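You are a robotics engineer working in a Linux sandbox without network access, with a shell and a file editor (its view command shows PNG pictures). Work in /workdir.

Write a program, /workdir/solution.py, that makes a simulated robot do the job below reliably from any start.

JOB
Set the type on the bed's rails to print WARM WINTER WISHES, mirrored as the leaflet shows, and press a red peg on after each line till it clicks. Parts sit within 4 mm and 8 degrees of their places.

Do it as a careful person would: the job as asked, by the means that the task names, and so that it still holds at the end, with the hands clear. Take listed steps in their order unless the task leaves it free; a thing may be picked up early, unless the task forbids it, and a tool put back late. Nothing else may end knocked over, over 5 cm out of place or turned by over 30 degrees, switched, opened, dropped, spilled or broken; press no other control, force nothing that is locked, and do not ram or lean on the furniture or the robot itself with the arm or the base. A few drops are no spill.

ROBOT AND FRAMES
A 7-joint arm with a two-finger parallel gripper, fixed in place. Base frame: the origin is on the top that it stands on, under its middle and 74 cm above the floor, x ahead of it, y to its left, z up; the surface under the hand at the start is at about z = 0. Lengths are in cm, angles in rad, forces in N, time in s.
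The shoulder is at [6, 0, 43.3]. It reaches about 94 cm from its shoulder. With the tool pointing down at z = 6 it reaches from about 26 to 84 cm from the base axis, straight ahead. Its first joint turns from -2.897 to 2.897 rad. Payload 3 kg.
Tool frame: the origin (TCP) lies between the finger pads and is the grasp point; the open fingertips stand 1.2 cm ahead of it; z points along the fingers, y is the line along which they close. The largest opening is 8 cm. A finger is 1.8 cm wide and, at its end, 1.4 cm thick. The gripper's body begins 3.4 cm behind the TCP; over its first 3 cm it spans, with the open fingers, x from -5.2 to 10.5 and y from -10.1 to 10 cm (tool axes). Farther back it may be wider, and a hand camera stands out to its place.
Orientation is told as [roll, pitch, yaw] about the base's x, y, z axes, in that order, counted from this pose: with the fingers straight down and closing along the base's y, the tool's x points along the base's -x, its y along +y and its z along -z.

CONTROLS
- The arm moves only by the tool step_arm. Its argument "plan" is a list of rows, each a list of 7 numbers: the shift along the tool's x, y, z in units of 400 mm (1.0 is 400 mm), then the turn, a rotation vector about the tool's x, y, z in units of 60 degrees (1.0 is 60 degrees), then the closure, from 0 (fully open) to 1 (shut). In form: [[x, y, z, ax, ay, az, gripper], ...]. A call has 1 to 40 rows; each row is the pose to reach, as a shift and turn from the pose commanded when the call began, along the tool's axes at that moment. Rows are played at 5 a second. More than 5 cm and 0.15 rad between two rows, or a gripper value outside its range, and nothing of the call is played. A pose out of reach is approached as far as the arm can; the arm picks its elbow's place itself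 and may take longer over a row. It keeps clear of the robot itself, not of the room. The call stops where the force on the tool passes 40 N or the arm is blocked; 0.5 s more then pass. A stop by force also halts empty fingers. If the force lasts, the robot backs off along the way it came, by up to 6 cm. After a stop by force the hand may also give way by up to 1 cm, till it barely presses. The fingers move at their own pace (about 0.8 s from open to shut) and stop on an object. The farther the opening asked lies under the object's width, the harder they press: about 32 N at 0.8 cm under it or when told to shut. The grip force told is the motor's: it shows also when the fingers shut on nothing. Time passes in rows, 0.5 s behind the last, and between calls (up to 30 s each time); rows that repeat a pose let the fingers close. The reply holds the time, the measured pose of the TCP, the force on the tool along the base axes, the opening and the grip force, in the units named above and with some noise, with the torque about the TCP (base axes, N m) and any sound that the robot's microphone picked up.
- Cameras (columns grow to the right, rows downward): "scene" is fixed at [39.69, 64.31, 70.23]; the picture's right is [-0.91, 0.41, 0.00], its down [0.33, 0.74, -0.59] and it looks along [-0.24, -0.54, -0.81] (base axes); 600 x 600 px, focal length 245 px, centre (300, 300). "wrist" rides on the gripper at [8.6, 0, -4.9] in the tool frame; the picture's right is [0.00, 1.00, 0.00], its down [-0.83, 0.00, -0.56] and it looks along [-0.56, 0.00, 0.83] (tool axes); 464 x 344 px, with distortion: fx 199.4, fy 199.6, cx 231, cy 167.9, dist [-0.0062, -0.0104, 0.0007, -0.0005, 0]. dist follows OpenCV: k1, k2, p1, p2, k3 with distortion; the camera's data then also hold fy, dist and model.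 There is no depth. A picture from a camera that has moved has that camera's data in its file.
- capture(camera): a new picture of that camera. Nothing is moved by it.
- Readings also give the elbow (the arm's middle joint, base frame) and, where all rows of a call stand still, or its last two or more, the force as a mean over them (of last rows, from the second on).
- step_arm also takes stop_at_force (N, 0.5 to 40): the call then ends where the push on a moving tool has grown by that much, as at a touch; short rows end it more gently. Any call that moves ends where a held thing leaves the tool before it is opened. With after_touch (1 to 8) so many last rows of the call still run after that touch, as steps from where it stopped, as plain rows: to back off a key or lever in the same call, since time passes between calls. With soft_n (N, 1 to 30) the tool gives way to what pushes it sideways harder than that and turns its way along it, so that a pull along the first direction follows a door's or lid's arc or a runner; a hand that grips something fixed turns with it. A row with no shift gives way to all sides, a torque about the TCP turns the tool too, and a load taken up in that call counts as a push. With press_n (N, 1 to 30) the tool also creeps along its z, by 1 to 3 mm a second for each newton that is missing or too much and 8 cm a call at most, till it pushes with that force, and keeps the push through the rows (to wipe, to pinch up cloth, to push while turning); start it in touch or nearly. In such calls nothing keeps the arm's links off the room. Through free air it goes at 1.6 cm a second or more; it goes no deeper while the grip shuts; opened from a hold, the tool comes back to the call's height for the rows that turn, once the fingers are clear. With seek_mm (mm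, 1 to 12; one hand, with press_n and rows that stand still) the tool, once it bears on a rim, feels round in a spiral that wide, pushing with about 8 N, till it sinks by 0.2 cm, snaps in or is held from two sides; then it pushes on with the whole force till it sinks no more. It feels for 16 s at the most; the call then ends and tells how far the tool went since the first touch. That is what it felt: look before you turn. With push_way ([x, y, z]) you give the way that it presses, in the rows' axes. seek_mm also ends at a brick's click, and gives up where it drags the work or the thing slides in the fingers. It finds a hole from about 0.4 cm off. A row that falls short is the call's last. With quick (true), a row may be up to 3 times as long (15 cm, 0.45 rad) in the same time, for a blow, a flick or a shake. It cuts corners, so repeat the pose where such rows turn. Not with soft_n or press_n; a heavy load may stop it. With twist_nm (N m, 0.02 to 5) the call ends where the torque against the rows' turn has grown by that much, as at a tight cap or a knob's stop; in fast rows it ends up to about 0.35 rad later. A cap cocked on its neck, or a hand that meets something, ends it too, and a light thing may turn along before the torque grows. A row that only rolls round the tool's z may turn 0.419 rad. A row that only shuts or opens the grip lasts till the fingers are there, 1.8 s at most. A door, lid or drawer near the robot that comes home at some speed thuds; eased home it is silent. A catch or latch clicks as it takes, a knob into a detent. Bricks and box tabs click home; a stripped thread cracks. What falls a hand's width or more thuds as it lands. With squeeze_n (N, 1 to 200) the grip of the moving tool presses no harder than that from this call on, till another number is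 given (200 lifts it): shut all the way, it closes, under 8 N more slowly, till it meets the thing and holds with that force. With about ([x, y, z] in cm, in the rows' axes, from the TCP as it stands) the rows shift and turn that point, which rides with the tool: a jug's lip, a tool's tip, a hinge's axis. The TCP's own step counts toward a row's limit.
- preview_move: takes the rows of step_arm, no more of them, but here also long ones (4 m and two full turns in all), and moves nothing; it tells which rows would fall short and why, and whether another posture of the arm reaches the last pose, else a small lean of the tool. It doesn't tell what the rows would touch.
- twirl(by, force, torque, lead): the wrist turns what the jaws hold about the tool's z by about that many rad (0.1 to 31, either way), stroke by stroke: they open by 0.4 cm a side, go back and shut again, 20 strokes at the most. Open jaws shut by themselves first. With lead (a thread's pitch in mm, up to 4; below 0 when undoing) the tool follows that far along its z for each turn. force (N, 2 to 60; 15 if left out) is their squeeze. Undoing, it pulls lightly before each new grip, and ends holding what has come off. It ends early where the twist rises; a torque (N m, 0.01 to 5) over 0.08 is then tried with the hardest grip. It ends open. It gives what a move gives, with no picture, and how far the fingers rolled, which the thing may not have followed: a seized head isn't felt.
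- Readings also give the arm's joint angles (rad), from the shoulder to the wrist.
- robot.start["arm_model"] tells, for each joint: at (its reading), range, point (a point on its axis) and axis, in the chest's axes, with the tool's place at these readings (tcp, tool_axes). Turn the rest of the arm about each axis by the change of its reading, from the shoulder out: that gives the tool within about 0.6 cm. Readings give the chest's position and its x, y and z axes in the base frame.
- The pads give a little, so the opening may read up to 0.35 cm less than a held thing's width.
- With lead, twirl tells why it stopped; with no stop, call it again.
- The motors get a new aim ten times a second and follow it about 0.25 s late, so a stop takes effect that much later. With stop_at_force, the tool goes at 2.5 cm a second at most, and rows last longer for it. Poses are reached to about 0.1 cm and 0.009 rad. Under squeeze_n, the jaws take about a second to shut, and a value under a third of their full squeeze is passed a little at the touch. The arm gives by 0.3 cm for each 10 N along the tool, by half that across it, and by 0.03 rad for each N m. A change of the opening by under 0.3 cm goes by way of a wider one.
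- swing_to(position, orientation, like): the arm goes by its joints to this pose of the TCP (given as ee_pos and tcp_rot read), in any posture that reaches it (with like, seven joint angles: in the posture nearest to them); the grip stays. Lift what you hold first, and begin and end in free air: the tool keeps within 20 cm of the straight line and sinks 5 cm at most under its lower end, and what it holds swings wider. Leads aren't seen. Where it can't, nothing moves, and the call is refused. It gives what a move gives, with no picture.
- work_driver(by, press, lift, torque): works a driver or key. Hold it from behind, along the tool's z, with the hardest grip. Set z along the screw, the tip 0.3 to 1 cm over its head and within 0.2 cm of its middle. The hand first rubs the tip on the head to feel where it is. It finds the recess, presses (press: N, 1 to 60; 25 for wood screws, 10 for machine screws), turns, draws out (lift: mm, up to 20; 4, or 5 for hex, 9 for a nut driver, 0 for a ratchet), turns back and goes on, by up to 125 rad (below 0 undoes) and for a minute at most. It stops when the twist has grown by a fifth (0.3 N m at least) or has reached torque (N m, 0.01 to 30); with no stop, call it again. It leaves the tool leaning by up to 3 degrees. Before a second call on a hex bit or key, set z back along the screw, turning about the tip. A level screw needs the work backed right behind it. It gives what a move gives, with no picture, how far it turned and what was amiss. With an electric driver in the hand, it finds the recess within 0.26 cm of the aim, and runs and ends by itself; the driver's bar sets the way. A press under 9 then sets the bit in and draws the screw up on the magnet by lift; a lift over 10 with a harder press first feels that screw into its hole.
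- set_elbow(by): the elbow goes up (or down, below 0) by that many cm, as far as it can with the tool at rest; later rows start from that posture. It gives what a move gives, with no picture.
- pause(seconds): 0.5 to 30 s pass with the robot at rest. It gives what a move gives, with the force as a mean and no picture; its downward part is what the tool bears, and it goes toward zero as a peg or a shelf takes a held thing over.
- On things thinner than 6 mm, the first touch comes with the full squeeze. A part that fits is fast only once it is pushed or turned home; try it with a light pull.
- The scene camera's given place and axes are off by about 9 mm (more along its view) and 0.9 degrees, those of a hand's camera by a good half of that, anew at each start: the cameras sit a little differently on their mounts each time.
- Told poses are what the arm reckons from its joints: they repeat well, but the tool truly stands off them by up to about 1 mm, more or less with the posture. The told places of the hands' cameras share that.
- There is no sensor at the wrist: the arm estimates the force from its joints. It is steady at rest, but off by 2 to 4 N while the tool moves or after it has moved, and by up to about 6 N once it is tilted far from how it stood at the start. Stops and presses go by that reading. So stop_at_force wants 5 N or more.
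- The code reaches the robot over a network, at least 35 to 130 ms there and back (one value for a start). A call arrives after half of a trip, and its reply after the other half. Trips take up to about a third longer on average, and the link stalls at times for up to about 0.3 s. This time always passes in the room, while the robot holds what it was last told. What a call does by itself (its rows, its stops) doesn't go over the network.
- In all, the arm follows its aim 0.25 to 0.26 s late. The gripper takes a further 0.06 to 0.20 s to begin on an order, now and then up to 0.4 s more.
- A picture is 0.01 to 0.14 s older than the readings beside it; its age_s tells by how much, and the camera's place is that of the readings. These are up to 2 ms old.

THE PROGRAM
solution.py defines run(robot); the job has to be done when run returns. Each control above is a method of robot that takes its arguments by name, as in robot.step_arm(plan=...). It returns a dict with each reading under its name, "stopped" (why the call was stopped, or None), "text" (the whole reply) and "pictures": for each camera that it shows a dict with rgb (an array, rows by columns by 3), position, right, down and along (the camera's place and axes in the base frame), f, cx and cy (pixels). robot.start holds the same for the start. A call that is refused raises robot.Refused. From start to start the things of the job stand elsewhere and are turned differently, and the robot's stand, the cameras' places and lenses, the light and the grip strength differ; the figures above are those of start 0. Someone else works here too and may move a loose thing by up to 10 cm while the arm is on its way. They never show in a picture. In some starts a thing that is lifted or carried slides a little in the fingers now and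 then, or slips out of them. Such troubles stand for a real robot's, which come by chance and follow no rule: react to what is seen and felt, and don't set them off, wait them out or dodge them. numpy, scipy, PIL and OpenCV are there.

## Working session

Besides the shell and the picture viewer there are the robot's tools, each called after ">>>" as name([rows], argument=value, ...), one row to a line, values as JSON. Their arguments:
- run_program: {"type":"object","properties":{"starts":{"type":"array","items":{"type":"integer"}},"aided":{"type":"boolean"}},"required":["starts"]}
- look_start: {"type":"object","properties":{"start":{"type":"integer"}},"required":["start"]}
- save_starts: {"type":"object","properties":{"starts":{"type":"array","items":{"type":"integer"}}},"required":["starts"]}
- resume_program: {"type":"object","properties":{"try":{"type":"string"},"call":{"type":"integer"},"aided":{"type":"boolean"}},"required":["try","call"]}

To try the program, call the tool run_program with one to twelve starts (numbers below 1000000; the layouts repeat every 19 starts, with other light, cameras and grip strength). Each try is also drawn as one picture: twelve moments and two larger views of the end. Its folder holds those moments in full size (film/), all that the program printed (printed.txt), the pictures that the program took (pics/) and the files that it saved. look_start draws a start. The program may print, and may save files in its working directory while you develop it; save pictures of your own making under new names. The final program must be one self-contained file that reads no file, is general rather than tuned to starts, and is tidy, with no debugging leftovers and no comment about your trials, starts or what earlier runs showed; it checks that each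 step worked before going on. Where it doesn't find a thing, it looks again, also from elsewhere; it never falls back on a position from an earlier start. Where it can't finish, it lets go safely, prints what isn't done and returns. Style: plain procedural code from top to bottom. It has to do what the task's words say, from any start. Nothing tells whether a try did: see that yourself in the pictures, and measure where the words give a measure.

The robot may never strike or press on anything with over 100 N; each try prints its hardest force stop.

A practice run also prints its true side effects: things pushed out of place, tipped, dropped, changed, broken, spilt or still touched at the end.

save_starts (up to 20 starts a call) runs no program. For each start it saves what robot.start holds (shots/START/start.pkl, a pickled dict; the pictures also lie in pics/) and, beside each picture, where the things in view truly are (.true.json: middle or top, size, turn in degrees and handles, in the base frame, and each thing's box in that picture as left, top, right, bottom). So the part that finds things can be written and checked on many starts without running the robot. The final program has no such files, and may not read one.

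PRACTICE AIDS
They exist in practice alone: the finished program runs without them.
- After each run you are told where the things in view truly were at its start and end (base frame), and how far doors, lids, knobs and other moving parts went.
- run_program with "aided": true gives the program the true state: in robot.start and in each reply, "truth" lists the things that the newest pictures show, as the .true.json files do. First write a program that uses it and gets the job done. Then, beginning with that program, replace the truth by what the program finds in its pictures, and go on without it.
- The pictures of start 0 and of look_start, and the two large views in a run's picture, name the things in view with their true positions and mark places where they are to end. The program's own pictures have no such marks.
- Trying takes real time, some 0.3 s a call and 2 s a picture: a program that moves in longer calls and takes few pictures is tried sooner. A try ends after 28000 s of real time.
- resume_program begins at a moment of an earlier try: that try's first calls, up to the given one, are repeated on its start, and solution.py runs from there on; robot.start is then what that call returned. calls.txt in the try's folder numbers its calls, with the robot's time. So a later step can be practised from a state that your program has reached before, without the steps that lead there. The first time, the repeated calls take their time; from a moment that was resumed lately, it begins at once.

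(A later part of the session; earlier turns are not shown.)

```bash
cd /workdir && cat src/20_arm.py src/30_move.py
```

```text
# ---------------------------------------------------------------- the arm's model

def read_arm_model(start):
    model = start["arm_model"]
    chest = pose(start["chest position"], np.array(start["chest axes"]).T)
    now.joint_zero = np.array(model["at"])
    now.joint_range = np.array(model["range"])
    now.joint_points = carry(chest, model["point"])
    now.joint_axes = unit(np.array(model["axis"]) @ chest[:3, :3].T)
    now.tool_zero = told_pose(start)


def told_pose(reply):
    return pose(reply["ee_pos"], Rotation.from_euler("xyz", reply["tcp_rot"]).as_matrix() @ DOWN)


def arm_shape(joints):
    """Tool poses, joint points and joint axes for rows of joint angles."""
    link = np.tile(np.eye(4), (len(joints), 1, 1))
    points, axes = [], []
    for k, (point, axis) in enumerate(zip(now.joint_points, now.joint_axes)):
        points.append(link[:, :3, :3] @ point + link[:, :3, 3])
        axes.append(link[:, :3, :3] @ axis)
        step = np.tile(np.eye(4), (len(joints), 1, 1))
        step[:, :3, :3] = Rotation.from_rotvec(np.outer(joints[:, k] - now.joint_zero[k], axis)).as_matrix()
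        step[:, :3, 3] = point - step[:, :3, :3] @ point
        link = link @ step
    return link @ now.tool_zero, np.stack(points, 1), np.stack(axes, 1)


def solve_joints(tools, seeds=None):
    """Joint angles for many tool poses, and for each whether it is reached."""
    tools = np.asarray(tools)
    low, high = now.joint_range[:, 0] + 0.04, now.joint_range[:, 1] - 0.04
    if seeds is None:
        wrist = tools[:, :3, 3] - 20 * tools[:, :3, 2] - now.joint_points[0]
        heading = np.arctan2(wrist[:, 1], wrist[:, 0])
        roll = heading - np.arctan2(-tools[:, 0, 1], tools[:, 1, 1])
        middle = (low[6] + high[6]) / 2
        seeds = np.tile([0, 0.4, 0, 2.2, 0, 0.5, 0], (len(tools), 1))
        seeds[:, 0], seeds[:, 6] = heading, (roll - middle + np.pi) % (2 * np.pi) - np.pi + middle
    joints = np.clip(np.broadcast_to(seeds, (len(tools), 7)), low, high)
    for step in range(30):
        reached, points, axes = arm_shape(joints)
        miss = np.hstack([(tools[:, :3, 3] - reached[:, :3, 3]) / 30,
                          rotation_vector(tools[:, :3, :3] @ reached[:, :3, :3].transpose(0, 2, 1))])
        slopes = np.concatenate([np.cross(axes, reached[:, None, :3, 3] - points) / 30, axes], 2)
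        room = np.minimum(joints - low, high - joints)
        drift = 0.3 * np.clip(0.3 - room, 0, 1) * np.sign((low + high) / 2 - joints)
        drift[:, 2] -= 0.1 * joints[:, 2]
        drift *= step < 22
        wanted = miss - np.einsum("nk,nkj->nj", drift, slopes)
        weighted = slopes * np.clip(room / 0.1, 0.05, 1)[:, :, None]
        pull = np.linalg.solve(slopes.transpose(0, 2, 1) @ weighted + 1e-3 * np.eye(6), wanted[:, :, None])
        change = drift + (weighted @ pull)[:, :, 0]
        change *= 0.4 / np.maximum(np.abs(change).max(1, keepdims=True), 0.4)
        joints = np.clip(joints + change, low, high)
    return joints, np.abs(miss).max(1) < 0.003


def posture_strain(joints):
    """Grows as joints near their limits or the arm nears its full stretch."""
    room = np.minimum(joints - now.joint_range[:, 0], now.joint_range[:, 1] - joints)
    return (np.clip(1 - room / 0.3, 0, 1) ** 2).sum(1) + np.clip((0.95 - joints[:, 3]) / 0.4, 0, 2) ** 2


# ---------------------------------------------------------------- keeping clear

HAND_POINTS = np.vstack([
    box_skin((-2.2, -10.1, -5.4), (2.2, 10.1, -3.5), 1.7),
    box_skin((-3.2, -10.4, -10.5), (3.2, 10.4, -5.4), 3.5),
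    box_skin((-5.2, -4.5, -10.5), (-3.2, 4.5, -5.0), 2.3),
    box_skin((7.2, -1.8, -7.6), (11.2, 1.8, -3.4), 1.8),
    box_skin((-6.5, -6.5, -15.5), (6.5, 6.5, -11.5), 6.5)])
FINGER_SECTIONS = ((1.2, 1.4), (0.6, 1.45), (0.0, 1.5), (-0.7, 1.65), (-1.5, 2.2), (-2.4, 2.6), (-3.4, 2.7))


def finger_points(opening):
    return np.array([(x, side * (opening / 2 + part * thick), z) for z, thick in FINGER_SECTIONS
                     for x in (-0.9, 0, 0.9) for part in (0, 0.5, 1) for side in (-1, 1)])


def big_solids():
    """The table, the wall with what stands along it, the leaflet and the robot's stand."""
    width, height = LEAFLET_SIZE
    return [box((-200, -200, -50), (200, 200, 0)),
            box((-200, 43, 0), (200, 200, 200), now.bed),
            box((-200, 31, 0), (-30, 43, 12), now.bed),
            box((48, 27, 0), (200, 43, 14), now.bed),
            box((-width / 2, 0, -30), (width / 2, height, 0), now.leaflet),
            box(*PLATE),
            box((-10, -8, 10), (13.5, 8, 45)),
            box((-25, 8, 10), (-10, 22, 120))]


def fixtures():
    """The mat, the bed and the stops."""
    middle, half = np.array(MAT_MIDDLE), np.array(MAT_SIZE) / 2 + MAT_RIM
    return [box((*(middle - half), -5), (*(middle + half), MAT_TOP), now.bed),
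            box((-BED_SIZE[0] / 2, -BED_SIZE[1] / 2, -5), (BED_SIZE[0] / 2, BED_SIZE[1] / 2, BED_TOP), now.bed)
            ] + [box((STOP_FACE, rail - 1.5, 0), (STOP_FACE + STOP_SIZE[0], rail + 1.5, STOP_TOP), now.bed) for rail in RAILS]


def small_solids(but=None):
    """The fixtures with the rails and the studs, and all known parts but one."""
    rails = [box((stud + 1.25, rail - 0.2, 0), (STOP_FACE, rail + 0.2, RAIL_TOP), now.bed) for stud, rail in zip(STUDS, RAILS)]
    studs = [box((stud - 0.3, rail - 0.3, 0), (stud + 0.3, rail + 0.3, STUD_TOP), now.bed) for stud, rail in zip(STUDS, RAILS)]
    return fixtures() + rails + studs + [(part.pose, part.size / 2) for part in now.parts if part is not but]


def clearance(tools, points, solids):
    """For each tool pose, the least distance from the given tool points to the solids."""
    tools = np.asarray(tools)
    spots = points @ tools[:, :3, :3].transpose(0, 2, 1) + tools[:, None, :3, 3]
    span = np.linalg.norm(points, axis=1).max()
    least = np.full(len(tools), 3.0)
    for solid in solids:
        near = box_distance(solid, tools[:, :3, 3]) < span + 3
        if near.any():
            least[near] = np.minimum(least[near], box_distance(solid, spots[near]).min(1))
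    return least


def arm_clearance(joints):
    """For each posture, the least distance from the wrist and the forearm to the big solids."""
    tools, points, axes = arm_shape(joints)
    elbow, wrist, side = points[:, 3], points[:, 5], axes[:, 5]
    balls = np.stack([tools[:, :3, 3] - 17 * tools[:, :3, 2], tools[:, :3, 3] - 25 * tools[:, :3, 2],
                      wrist, wrist + 8 * side, 0.7 * wrist + 0.3 * elbow + 7 * side,
                      0.4 * wrist + 0.6 * elbow], 1)
    return np.min([box_distance(solid, balls).min(1) for solid in big_solids()], 0) - 5.5


def free_room(tools, joints, opening):
    """How far the whole robot stays from everything, beyond its safety margin."""
    points = np.vstack([HAND_POINTS, finger_points(opening)])
    return np.minimum(clearance(tools, points, big_solids() + small_solids()), arm_clearance(joints)) - 1.2


# ---------------------------------------------------------------- moving

def note(reply):
    now.reply = reply
    now.tool = told_pose(reply)
    now.joints = np.array(reply["joint angles"])
    return reply


def play(poses, opening=None, **options):
    """Runs the tool through nearby poses in one call; an opening is kept from then on."""
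    if opening is not None:
        now.opening = opening
    rows = []
    for target in poses:
        step = np.linalg.inv(now.aim) @ target
        rows.append([*(step[:3, 3] / 40), *(rotation_vector(step[:3, :3]) / (np.pi / 3)), 1 - now.opening / 8])
    reply = note(now.robot.step_arm(plan=np.array(rows).tolist(), **options))
    distance, angle = apart(now.tool, poses[-1])
    arrived = not reply["stopped"] and distance < 0.8 and angle < 0.05
    now.aim = poses[-1] if arrived else now.tool
    return arrived


def line(start, end, stride=4.5):
    """Poses on the straight way from one pose to another."""
    distance, angle = apart(start, end)
    count = int(max(1, np.ceil(distance / stride), np.ceil(angle / 0.14)))
    vector = rotation_vector(start[:3, :3].T @ end[:3, :3])
    return [pose(start[:3, 3] + part * (end[:3, 3] - start[:3, 3]), start[:3, :3] @ turn(*(part * vector)))
            for part in np.arange(1, count + 1) / count]


def follow(poses, opening=None):
    """Runs the tool along a fine path, in as few rows and calls as the controls allow."""
    rows, last = [], now.aim
    for target, ahead in zip(poses, poses[1:] + [None]):
        distance, angle = apart(last, target if ahead is None else ahead)
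        if ahead is None or distance > 4.5 or angle > 0.14:
            rows += line(last, target)
            last = target
    while rows:
        count = 1
        while count < min(len(rows), 40) and apart(now.aim, rows[count])[1] < 3.0:
            count += 1
        if not play(rows[:count], opening):
            return False
        rows = rows[count:]
    return True


def joint_path(tools, postures):
    """Poses and postures that lead through the given ones, evenly in the joints."""
    poses, steps = [], []
    errors = np.linalg.inv(arm_shape(np.array(postures))[0]) @ np.array(tools)
    errors = np.hstack([errors[:, :3, 3], rotation_vector(errors[:, :3, :3])])
    for k in range(len(tools) - 1):
        count = int(max(np.abs(postures[k + 1] - postures[k]).max() / 0.035, apart(tools[k], tools[k + 1])[0])) + 1
        parts = np.arange(1, count + 1)[:, None] / count
        joints = postures[k] + parts * (postures[k + 1] - postures[k])
        poses += [tool @ nudge(errors[k] + part * (errors[k + 1] - errors[k]))
                  for tool, part in zip(arm_shape(joints)[0], parts)]
        steps.append(joints)
    return poses, np.vstack(steps)


def raised(tool, posture, height):
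    """A pose above the given one, drawn toward the arm's easy range as far as it must be."""
    outward = unit((tool[:3, 3] - now.joint_points[0]) * [1, 1, 0])
    tools = [shifted(tool, UP * height + outward * out) for out in (0, -3, 3, -7, 7, -12, 12, -20)]
    joints, reached = solve_joints(tools, posture)
    best = np.argmax(np.minimum(free_room(tools, joints, now.opening), 0.5) + 10 * reached)
    return tools[best], joints[best]


def travel(target, posture, opening=None, under=0.0):
    """Goes through free air to a pose, on the lowest way that is clear with room under the fingers."""
    widest = max(now.opening, opening or 0, now.reply["gripper_width"])
    best = None
    for height in (0, 3, 7, 12, 20):
        tools, postures = [now.aim, target], [now.joints, posture]
        if height:
            over = [raised(tool, joints, height) for tool, joints in zip(tools, postures)]
            tools[1:1], postures[1:1] = zip(*over)
        poses, joints = joint_path(tools, postures)
        room = np.minimum(free_room(poses[::2], joints[::2], widest),
                          clearance(poses[::2], finger_points(widest) + [0, 0, under], small_solids()) - 1.2)
        spare = room.min() - min(room[0], room[-1], 0)
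        if best is None or spare > best[0]:
            best = spare, poses
        if spare > -0.15:
            break
    DBG('travel', height, round(best[0], 2), len(best[1]))
    if best[0] < -1.0:
        return False
    return follow(best[1], opening)
```

```bash
cd /workdir && cat src/40_cam.py src/50_edges.py src/55_bed.py
```

```text
# ---------------------------------------------------------------- pictures

def make_view(picture, on_hand):
    axes = Rotation.from_matrix(np.array([picture["right"], picture["down"], picture["along"]], float).T)
    rgb = np.asarray(picture["rgb"])
    return SimpleNamespace(
        told=pose(picture["position"], axes.as_matrix()), on_hand=on_hand, tool=now.tool,
        opening=now.reply["gripper_width"], rgb=rgb, maps={},
        focal=np.array([picture["f"], picture.get("fy", picture["f"])], float),
        centre=np.array([picture["cx"], picture["cy"]], float) - 0.5,
        dist=np.array(picture.get("dist", np.zeros(5)), float))


def snap(camera="wrist"):
    view = make_view(now.robot.capture(camera=camera)["pictures"][camera], camera == "wrist")
    SAVE(view)
    return view


def camera_of(view):
    return view.told @ now.mount if view.on_hand else view.told


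def project(view, points, camera=None):
    seen = local(camera_of(view) if camera is None else camera, points)
    depth = np.maximum(seen[..., 2], 0.01)
    x, y = seen[..., 0] / depth, seen[..., 1] / depth
    square = np.minimum(x * x + y * y, 3.0)
    k1, k2, p1, p2 = view.dist[:4]
    scale = 1 + square * (k1 + square * k2)
    return np.stack([x * scale + 2 * p1 * x * y + p2 * (square + 2 * x * x),
                     y * scale + 2 * p2 * x * y + p1 * (square + 2 * y * y)], -1) * view.focal + view.centre


def rays(view, pixels):
    plain = cv2.undistortPoints(((np.reshape(pixels, (-1, 1, 2)) - view.centre) / view.focal), np.eye(3), view.dist)
    return unit(np.c_[plain[:, 0], np.ones(len(plain))] @ camera_of(view)[:3, :3].T)


def sample(image, pixels):
    """The image's values at an array of pixel places; zero outside of it."""
    flat = pixels.reshape(-1, 2).astype(np.float32)
    padded = np.resize(flat, (len(flat) // 1024 + 1, 1024, 2))
    values = cv2.remap(image, padded, None, cv2.INTER_LINEAR)
    return values.reshape(-1, *image.shape[2:])[:len(flat)].reshape(pixels.shape[:-1] + image.shape[2:])


def greenness(view):
    red, green, blue = cv2.split(cv2.GaussianBlur(view.rgb.astype(np.float32), (0, 0), 1.0) + 6)
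    return np.clip(np.minimum(np.log(green / red) / 0.25, np.log(green / blue) / 0.1 + 1), 0, 1)


def find_mat(views):
    """The bed's rough pose, from the mat's green shape as the views show it from above."""
    xs, ys = np.arange(-40.0, 120.0), np.arange(-80.0, 110.0)
    spots = grid(xs, ys, [MAT_TOP])
    green = np.max([sample(greenness(view), project(view, spots)) for view in views], 0)
    green = green.reshape(len(xs), len(ys)).astype(np.float32)
    patch = grid(np.arange(-42.0, 43), np.arange(-42.0, 43), [0])
    best = 0, None
    for yaw in np.radians(np.arange(0, 360, 2)):
        at = (patch @ turn(z=yaw))[:, :2]
        on_mat = np.clip((np.array(MAT_SIZE) / 2 - np.abs(at - MAT_MIDDLE)).min(1) + 0.5, 0, 1)
        on_bed = np.clip((np.array(BED_SIZE) / 2 - np.abs(at)).min(1) + 0.5, 0, 1)
        shape = on_mat - on_bed
        match = cv2.matchTemplate(green, (2 * shape - 1).reshape(85, 85).astype(np.float32), cv2.TM_CCORR)
        i, j = np.unravel_index(match.argmax(), match.shape)
        if match[i, j] / shape.sum() > best[0]:
            best = match[i, j] / shape.sum(), flat_pose(xs[i + 42], ys[j + 42], yaw)
    return best


def view_poses(target, distances, headings, slants):
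    """Tool poses whose camera sees a point clear of the fingers, and the choices that gave each."""
    choices = grid(distances, headings, slants)
    tools = []
    for distance, heading, slant in choices:
        axes = turn(z=heading) @ turn(y=SIGHT_TILT - slant) @ DOWN
        sight = axes @ [-np.sin(SIGHT_TILT), 0, np.cos(SIGHT_TILT)]
        tools.append(pose(target - distance * sight - axes @ CAMERA_AT, axes))
    return np.array(tools), choices


def go_to_best(tools, costs, opening=None):
    """Goes to the free pose with the least cost and effort; tells its number, or None."""
    joints, reached = solve_joints(tools)
    costs = costs + posture_strain(joints) + 0.3 * np.abs(joints - now.joints).max(1)
    order = [k for k in np.argsort(costs) if reached[k]]
    order = [k for k, room in zip(order, free_room(tools[order], joints[order], 8.0)) if room > 1.0] if order else []
    for k in order[:4]:
        if travel(tools[k], joints[k], opening):
            return k
    return None


def look_at(target, distance, slant, heading=None):
    """A wrist picture of a point, taken as nearly as can be from the distance and the side asked for."""
    headings = (heading or 0.0) + np.radians(np.arange(-180, 180, 20))
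    tools, choices = view_poses(target, distance + np.array([0, 4, 9, 15]), headings, slant + np.arange(-0.5, 0.6, 0.25))
    costs = 0.12 * (choices[:, 0] - distance) + 1.5 * np.abs(choices[:, 2] - slant)
    if heading is not None:
        costs += np.abs(choices[:, 1] - heading)
    return [] if go_to_best(tools, costs, 8.0) is None else [snap()]


# ---------------------------------------------------------------- fitting models to edges

def tones(view):
    """The picture on a scale where its grain is about even."""
    if "tones" not in view.maps:
        view.maps["tones"] = np.sqrt(cv2.GaussianBlur(view.rgb.astype(np.float32), (0, 0), 0.5) + 4)
    return view.maps["tones"]


def open_view(view, margin=5):
    """1 where the picture shows the room and not the robot's hand."""
    if ("open", margin) not in view.maps:
        mask = np.ones(view.rgb.shape[:2], np.uint8)
        if view.on_hand:
            points = finger_points(view.opening)
            for side in (-1, 1):
                for near, far in zip(FINGER_SECTIONS, FINGER_SECTIONS[1:]):
                    piece = points[(points[:, 1] * side >= 0) & np.isin(points[:, 2], (near[0], far[0]))]
                    corners = cv2.convexHull(project(view, carry(view.tool, piece)).astype(np.int32))
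                    cv2.fillConvexPoly(mask, corners, 0)
            body = carry(view.tool, [(2.2, 0, -3.7)])
            mask[int(project(view, body)[0, 1]):] = 0
        mask = cv2.erode(mask, np.ones((2 * margin + 1,) * 2, np.uint8)).astype(np.float32)
        mask[[0, -1]] = mask[:, [0, -1]] = 0
        view.maps["open", margin] = mask
    return view.maps["open", margin]


def edge_points(segments, spacing, inset=0.0):
    """Points along straight edges, the edges' directions there and each point's edge number."""
    points, directions, numbers = [], [], []
    for number, (start, end) in enumerate(np.asarray(segments, float)):
        length = np.linalg.norm(end - start)
        count = max(1, round((length - 2 * inset) / spacing))
        along = inset + (np.arange(count) + 0.5) * (length - 2 * inset) / count
        points.append(start + along[:, None] * unit(end - start))
        directions.append(np.tile(unit(end - start), (count, 1)))
        numbers += [number] * count
    return np.vstack(points), np.vstack(directions), np.array(numbers)


def outline(middle, size, height):
    """The four edges of a level rectangle, counterclockwise."""
    corners = np.array([(-1, -1), (1, -1), (1, 1), (-1, 1)]) * np.array(size) / 2 + middle
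    corners = np.c_[corners, np.full(4, height)]
    return np.stack([corners, np.roll(corners, -1, 0)], 1)


def hidden(eye, points, solids):
    """Which points have one of the solids between them and the eye."""
    result = np.zeros(len(points), bool)
    for frame, half in solids:
        start, way = local(frame, eye), (points - eye) @ frame[:3, :3] + 1e-9
        a, b = (-half - start) / way, (half - start) / way
        enter, leave = np.minimum(a, b).max(1), np.maximum(a, b).min(1)
        result |= (enter < leave) & (enter < 0.995) & (leave > 0)
    return result


def seek_edges(view, image, points, directions, reach, signed=False, margin=5):
    """Searches across each projected edge point for the strongest step of the image.

    Gives the places found, the normals there and the steps' strengths, zero where
    nothing is seen. A signed search wants the image to fall to the edge's right.
    """
    pixels = project(view, points)
    along = unit(project(view, points + 0.05 * directions) - pixels)
    normals = along[:, ::-1] * [-1, 1]
    offsets = np.arange(-reach - 1, reach + 1.01, 0.5)
    spots = pixels[:, None] + offsets[:, None] * normals[:, None]
    profile = sum(sample(image, spots + shift * along[:, None]) for shift in (-1, 0, 1)) / 3
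    steps = profile[:, :-2] - profile[:, 2:]
    steps = np.maximum(steps, 0) if signed else np.linalg.norm(steps, axis=-1)
    peaks = (steps[:, 1:-1] >= steps[:, :-2]) & (steps[:, 1:-1] > steps[:, 2:])
    peaks &= sample(open_view(view, margin), spots[:, 2:-2]) > 0.99
    worth = peaks * steps[:, 1:-1] * np.exp(-0.7 * (offsets[2:-2] / reach) ** 2)
    best, rows = worth.argmax(1), np.arange(len(points))
    before, peak, after = (steps[rows, best + k] for k in range(3))
    offset = offsets[best + 2] + 0.25 * (after - before) / np.maximum(2 * peak - before - after, 1e-6)
    strength = np.where((worth[rows, best] > 0) & (sample(open_view(view, margin), pixels) > 0.99), peak, 0)
    return pixels + np.clip(offset, -reach, reach)[:, None] * normals, normals, strength


def edge_misses(view, points, found, camera=None):
    places, normals, weights = found
    return ((project(view, points, camera) - places) * normals).sum(1) * weights


# ---------------------------------------------------------------- the bed, the leaflet and the camera's mount

def tint(view, mix):
    return tones(view) @ np.float32(mix) / tones(view).mean(2)


def bed_edges(view, bed, reach, with_mat):
    """Points on the edges of the bed, its stops and the mat, and where the view shows them."""
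    segments = [outline(MAT_MIDDLE, MAT_SIZE, MAT_TOP), outline((0, 0), BED_SIZE, BED_TOP)[:, ::-1]]
    segments += [outline((STOP_FACE + STOP_SIZE[0] / 2, rail), STOP_SIZE, STOP_TOP) for rail in RAILS]
    points, directions, numbers = edge_points(np.vstack(segments), 0.7, 0.25)
    spots, directions = carry(bed, points), directions @ bed[:3, :3].T
    camera = camera_of(view)
    eye = camera[:3, 3]
    behind = ((eye - spots) * np.cross(UP, directions)).sum(1)
    usable = (local(camera, spots)[:, 2] > 3) & (np.linalg.norm(spots - eye, axis=1) < 45)
    usable &= ~hidden(eye, spots, [(part.pose, part.size / 2 + 0.3) for part in now.parts])
    green = usable & (((numbers < 4) & with_mat) | ((numbers // 4 == 1) & (behind < 0.5)))
    brass = usable & (numbers >= 8) & (behind > -0.5) & (reach < 6)
    kept, found = [np.zeros((0, 3))], [(np.zeros((0, 2)), np.zeros((0, 2)), np.zeros(0))]
    for chosen, mix, least in ((green, (-0.75, 1, -0.25), 0.025), (brass, (0.5, 0.5, -1), 0.04)):
        if chosen.any():
            places, normals, strength = seek_edges(view, tint(view, mix), spots[chosen], directions[chosen],
                                                   reach, signed=True, margin=15 if reach > 10 else 5)
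            seen = strength > least
            kept.append(points[chosen][seen])
            found.append((places[seen], normals[seen], np.ones(seen.sum())))
    return np.vstack(kept), [np.concatenate(column) for column in zip(*found)]


def calibrate(views):
    """Fits the wrist camera's place on its mount and the bed's pose; tells whether they fit."""
    values = np.r_[np.zeros(6), now.bed[:2, 3], yaw_of(now.bed)]
    spread = np.array([1, 1, 1, 0.02, 0.02, 0.02, 10, 10, 1])
    prior = values.copy()
    for reach in (24, 14, 8, 4, 2, 2):
        seen = [bed_edges(view, now.bed, reach, True) for view in views]

        def misses(values):
            mount, bed = nudge(values[:6]), flat_pose(*values[6:])
            return np.concatenate([edge_misses(view, carry(bed, points), found, view.told @ mount)
                                   for view, (points, found) in zip(views, seen)] + [(values - prior) / spread])

        fit = least_squares(misses, values, loss="soft_l1", f_scale=max(0.4, reach / 8), x_scale=spread, max_nfev=12)
        values = fit.x
        now.mount, now.bed = nudge(values[:6]), flat_pose(*values[6:])
    DBG('calib', values[:3], np.degrees(values[3:6]), values[6:8], np.degrees(values[8]), len(fit.fun), np.median(np.abs(fit.fun)))
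    return len(fit.fun) > 120 * len(views) / 2 and np.median(np.abs(fit.fun)) < 0.75


def find_leaflet(views):
    """Fits the leaflet's pose to its foot and lower sides, where its paper meets the table's wood."""
    half = LEAFLET_SIZE[0] / 2
    corners = np.array([(half, 5, 0), (half, 0, 0), (-half, 0, 0), (-half, 5, 0)])
    points, directions, _ = edge_points(np.stack([corners[:-1], corners[1:]], 1), 0.6, 0.4)

    def leaflet(values):
        return now.bed @ flat_pose(*values) @ pose(axes=turn(x=np.pi / 2 - LEAFLET_LEAN))

    prior = values = np.array([*LEAFLET_FOOT, 0.0])
    for reach in (30, 15, 6, 3):
        seen = []
        for view in views:
            spots = carry(leaflet(values), points)
            places, normals, strength = seek_edges(view, tint(view, (1, 0, -1)), spots,
                                                   directions @ leaflet(values)[:3, :3].T, reach, signed=True)
            good = (strength > 0.02) & (np.linalg.norm(spots - camera_of(view)[:3, 3], axis=1) < 45)
            paper = sample(greenness(view), places + 3 * normals) < 0.3
            seen.append((view, points[good & paper], (places[good & paper], normals[good & paper], 1.0)))
        values = least_squares(lambda values: np.concatenate(
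            [edge_misses(view, carry(leaflet(values), kept), found) for view, kept, found in seen]
            + [(values - prior) / (3, 3, 0.1)]), values, loss="cauchy", f_scale=reach / 4).x
    DBG('leaflet', values[:2], np.degrees(values[2]), sum(len(s[1]) for s in seen))
    now.leaflet = leaflet(values)
```

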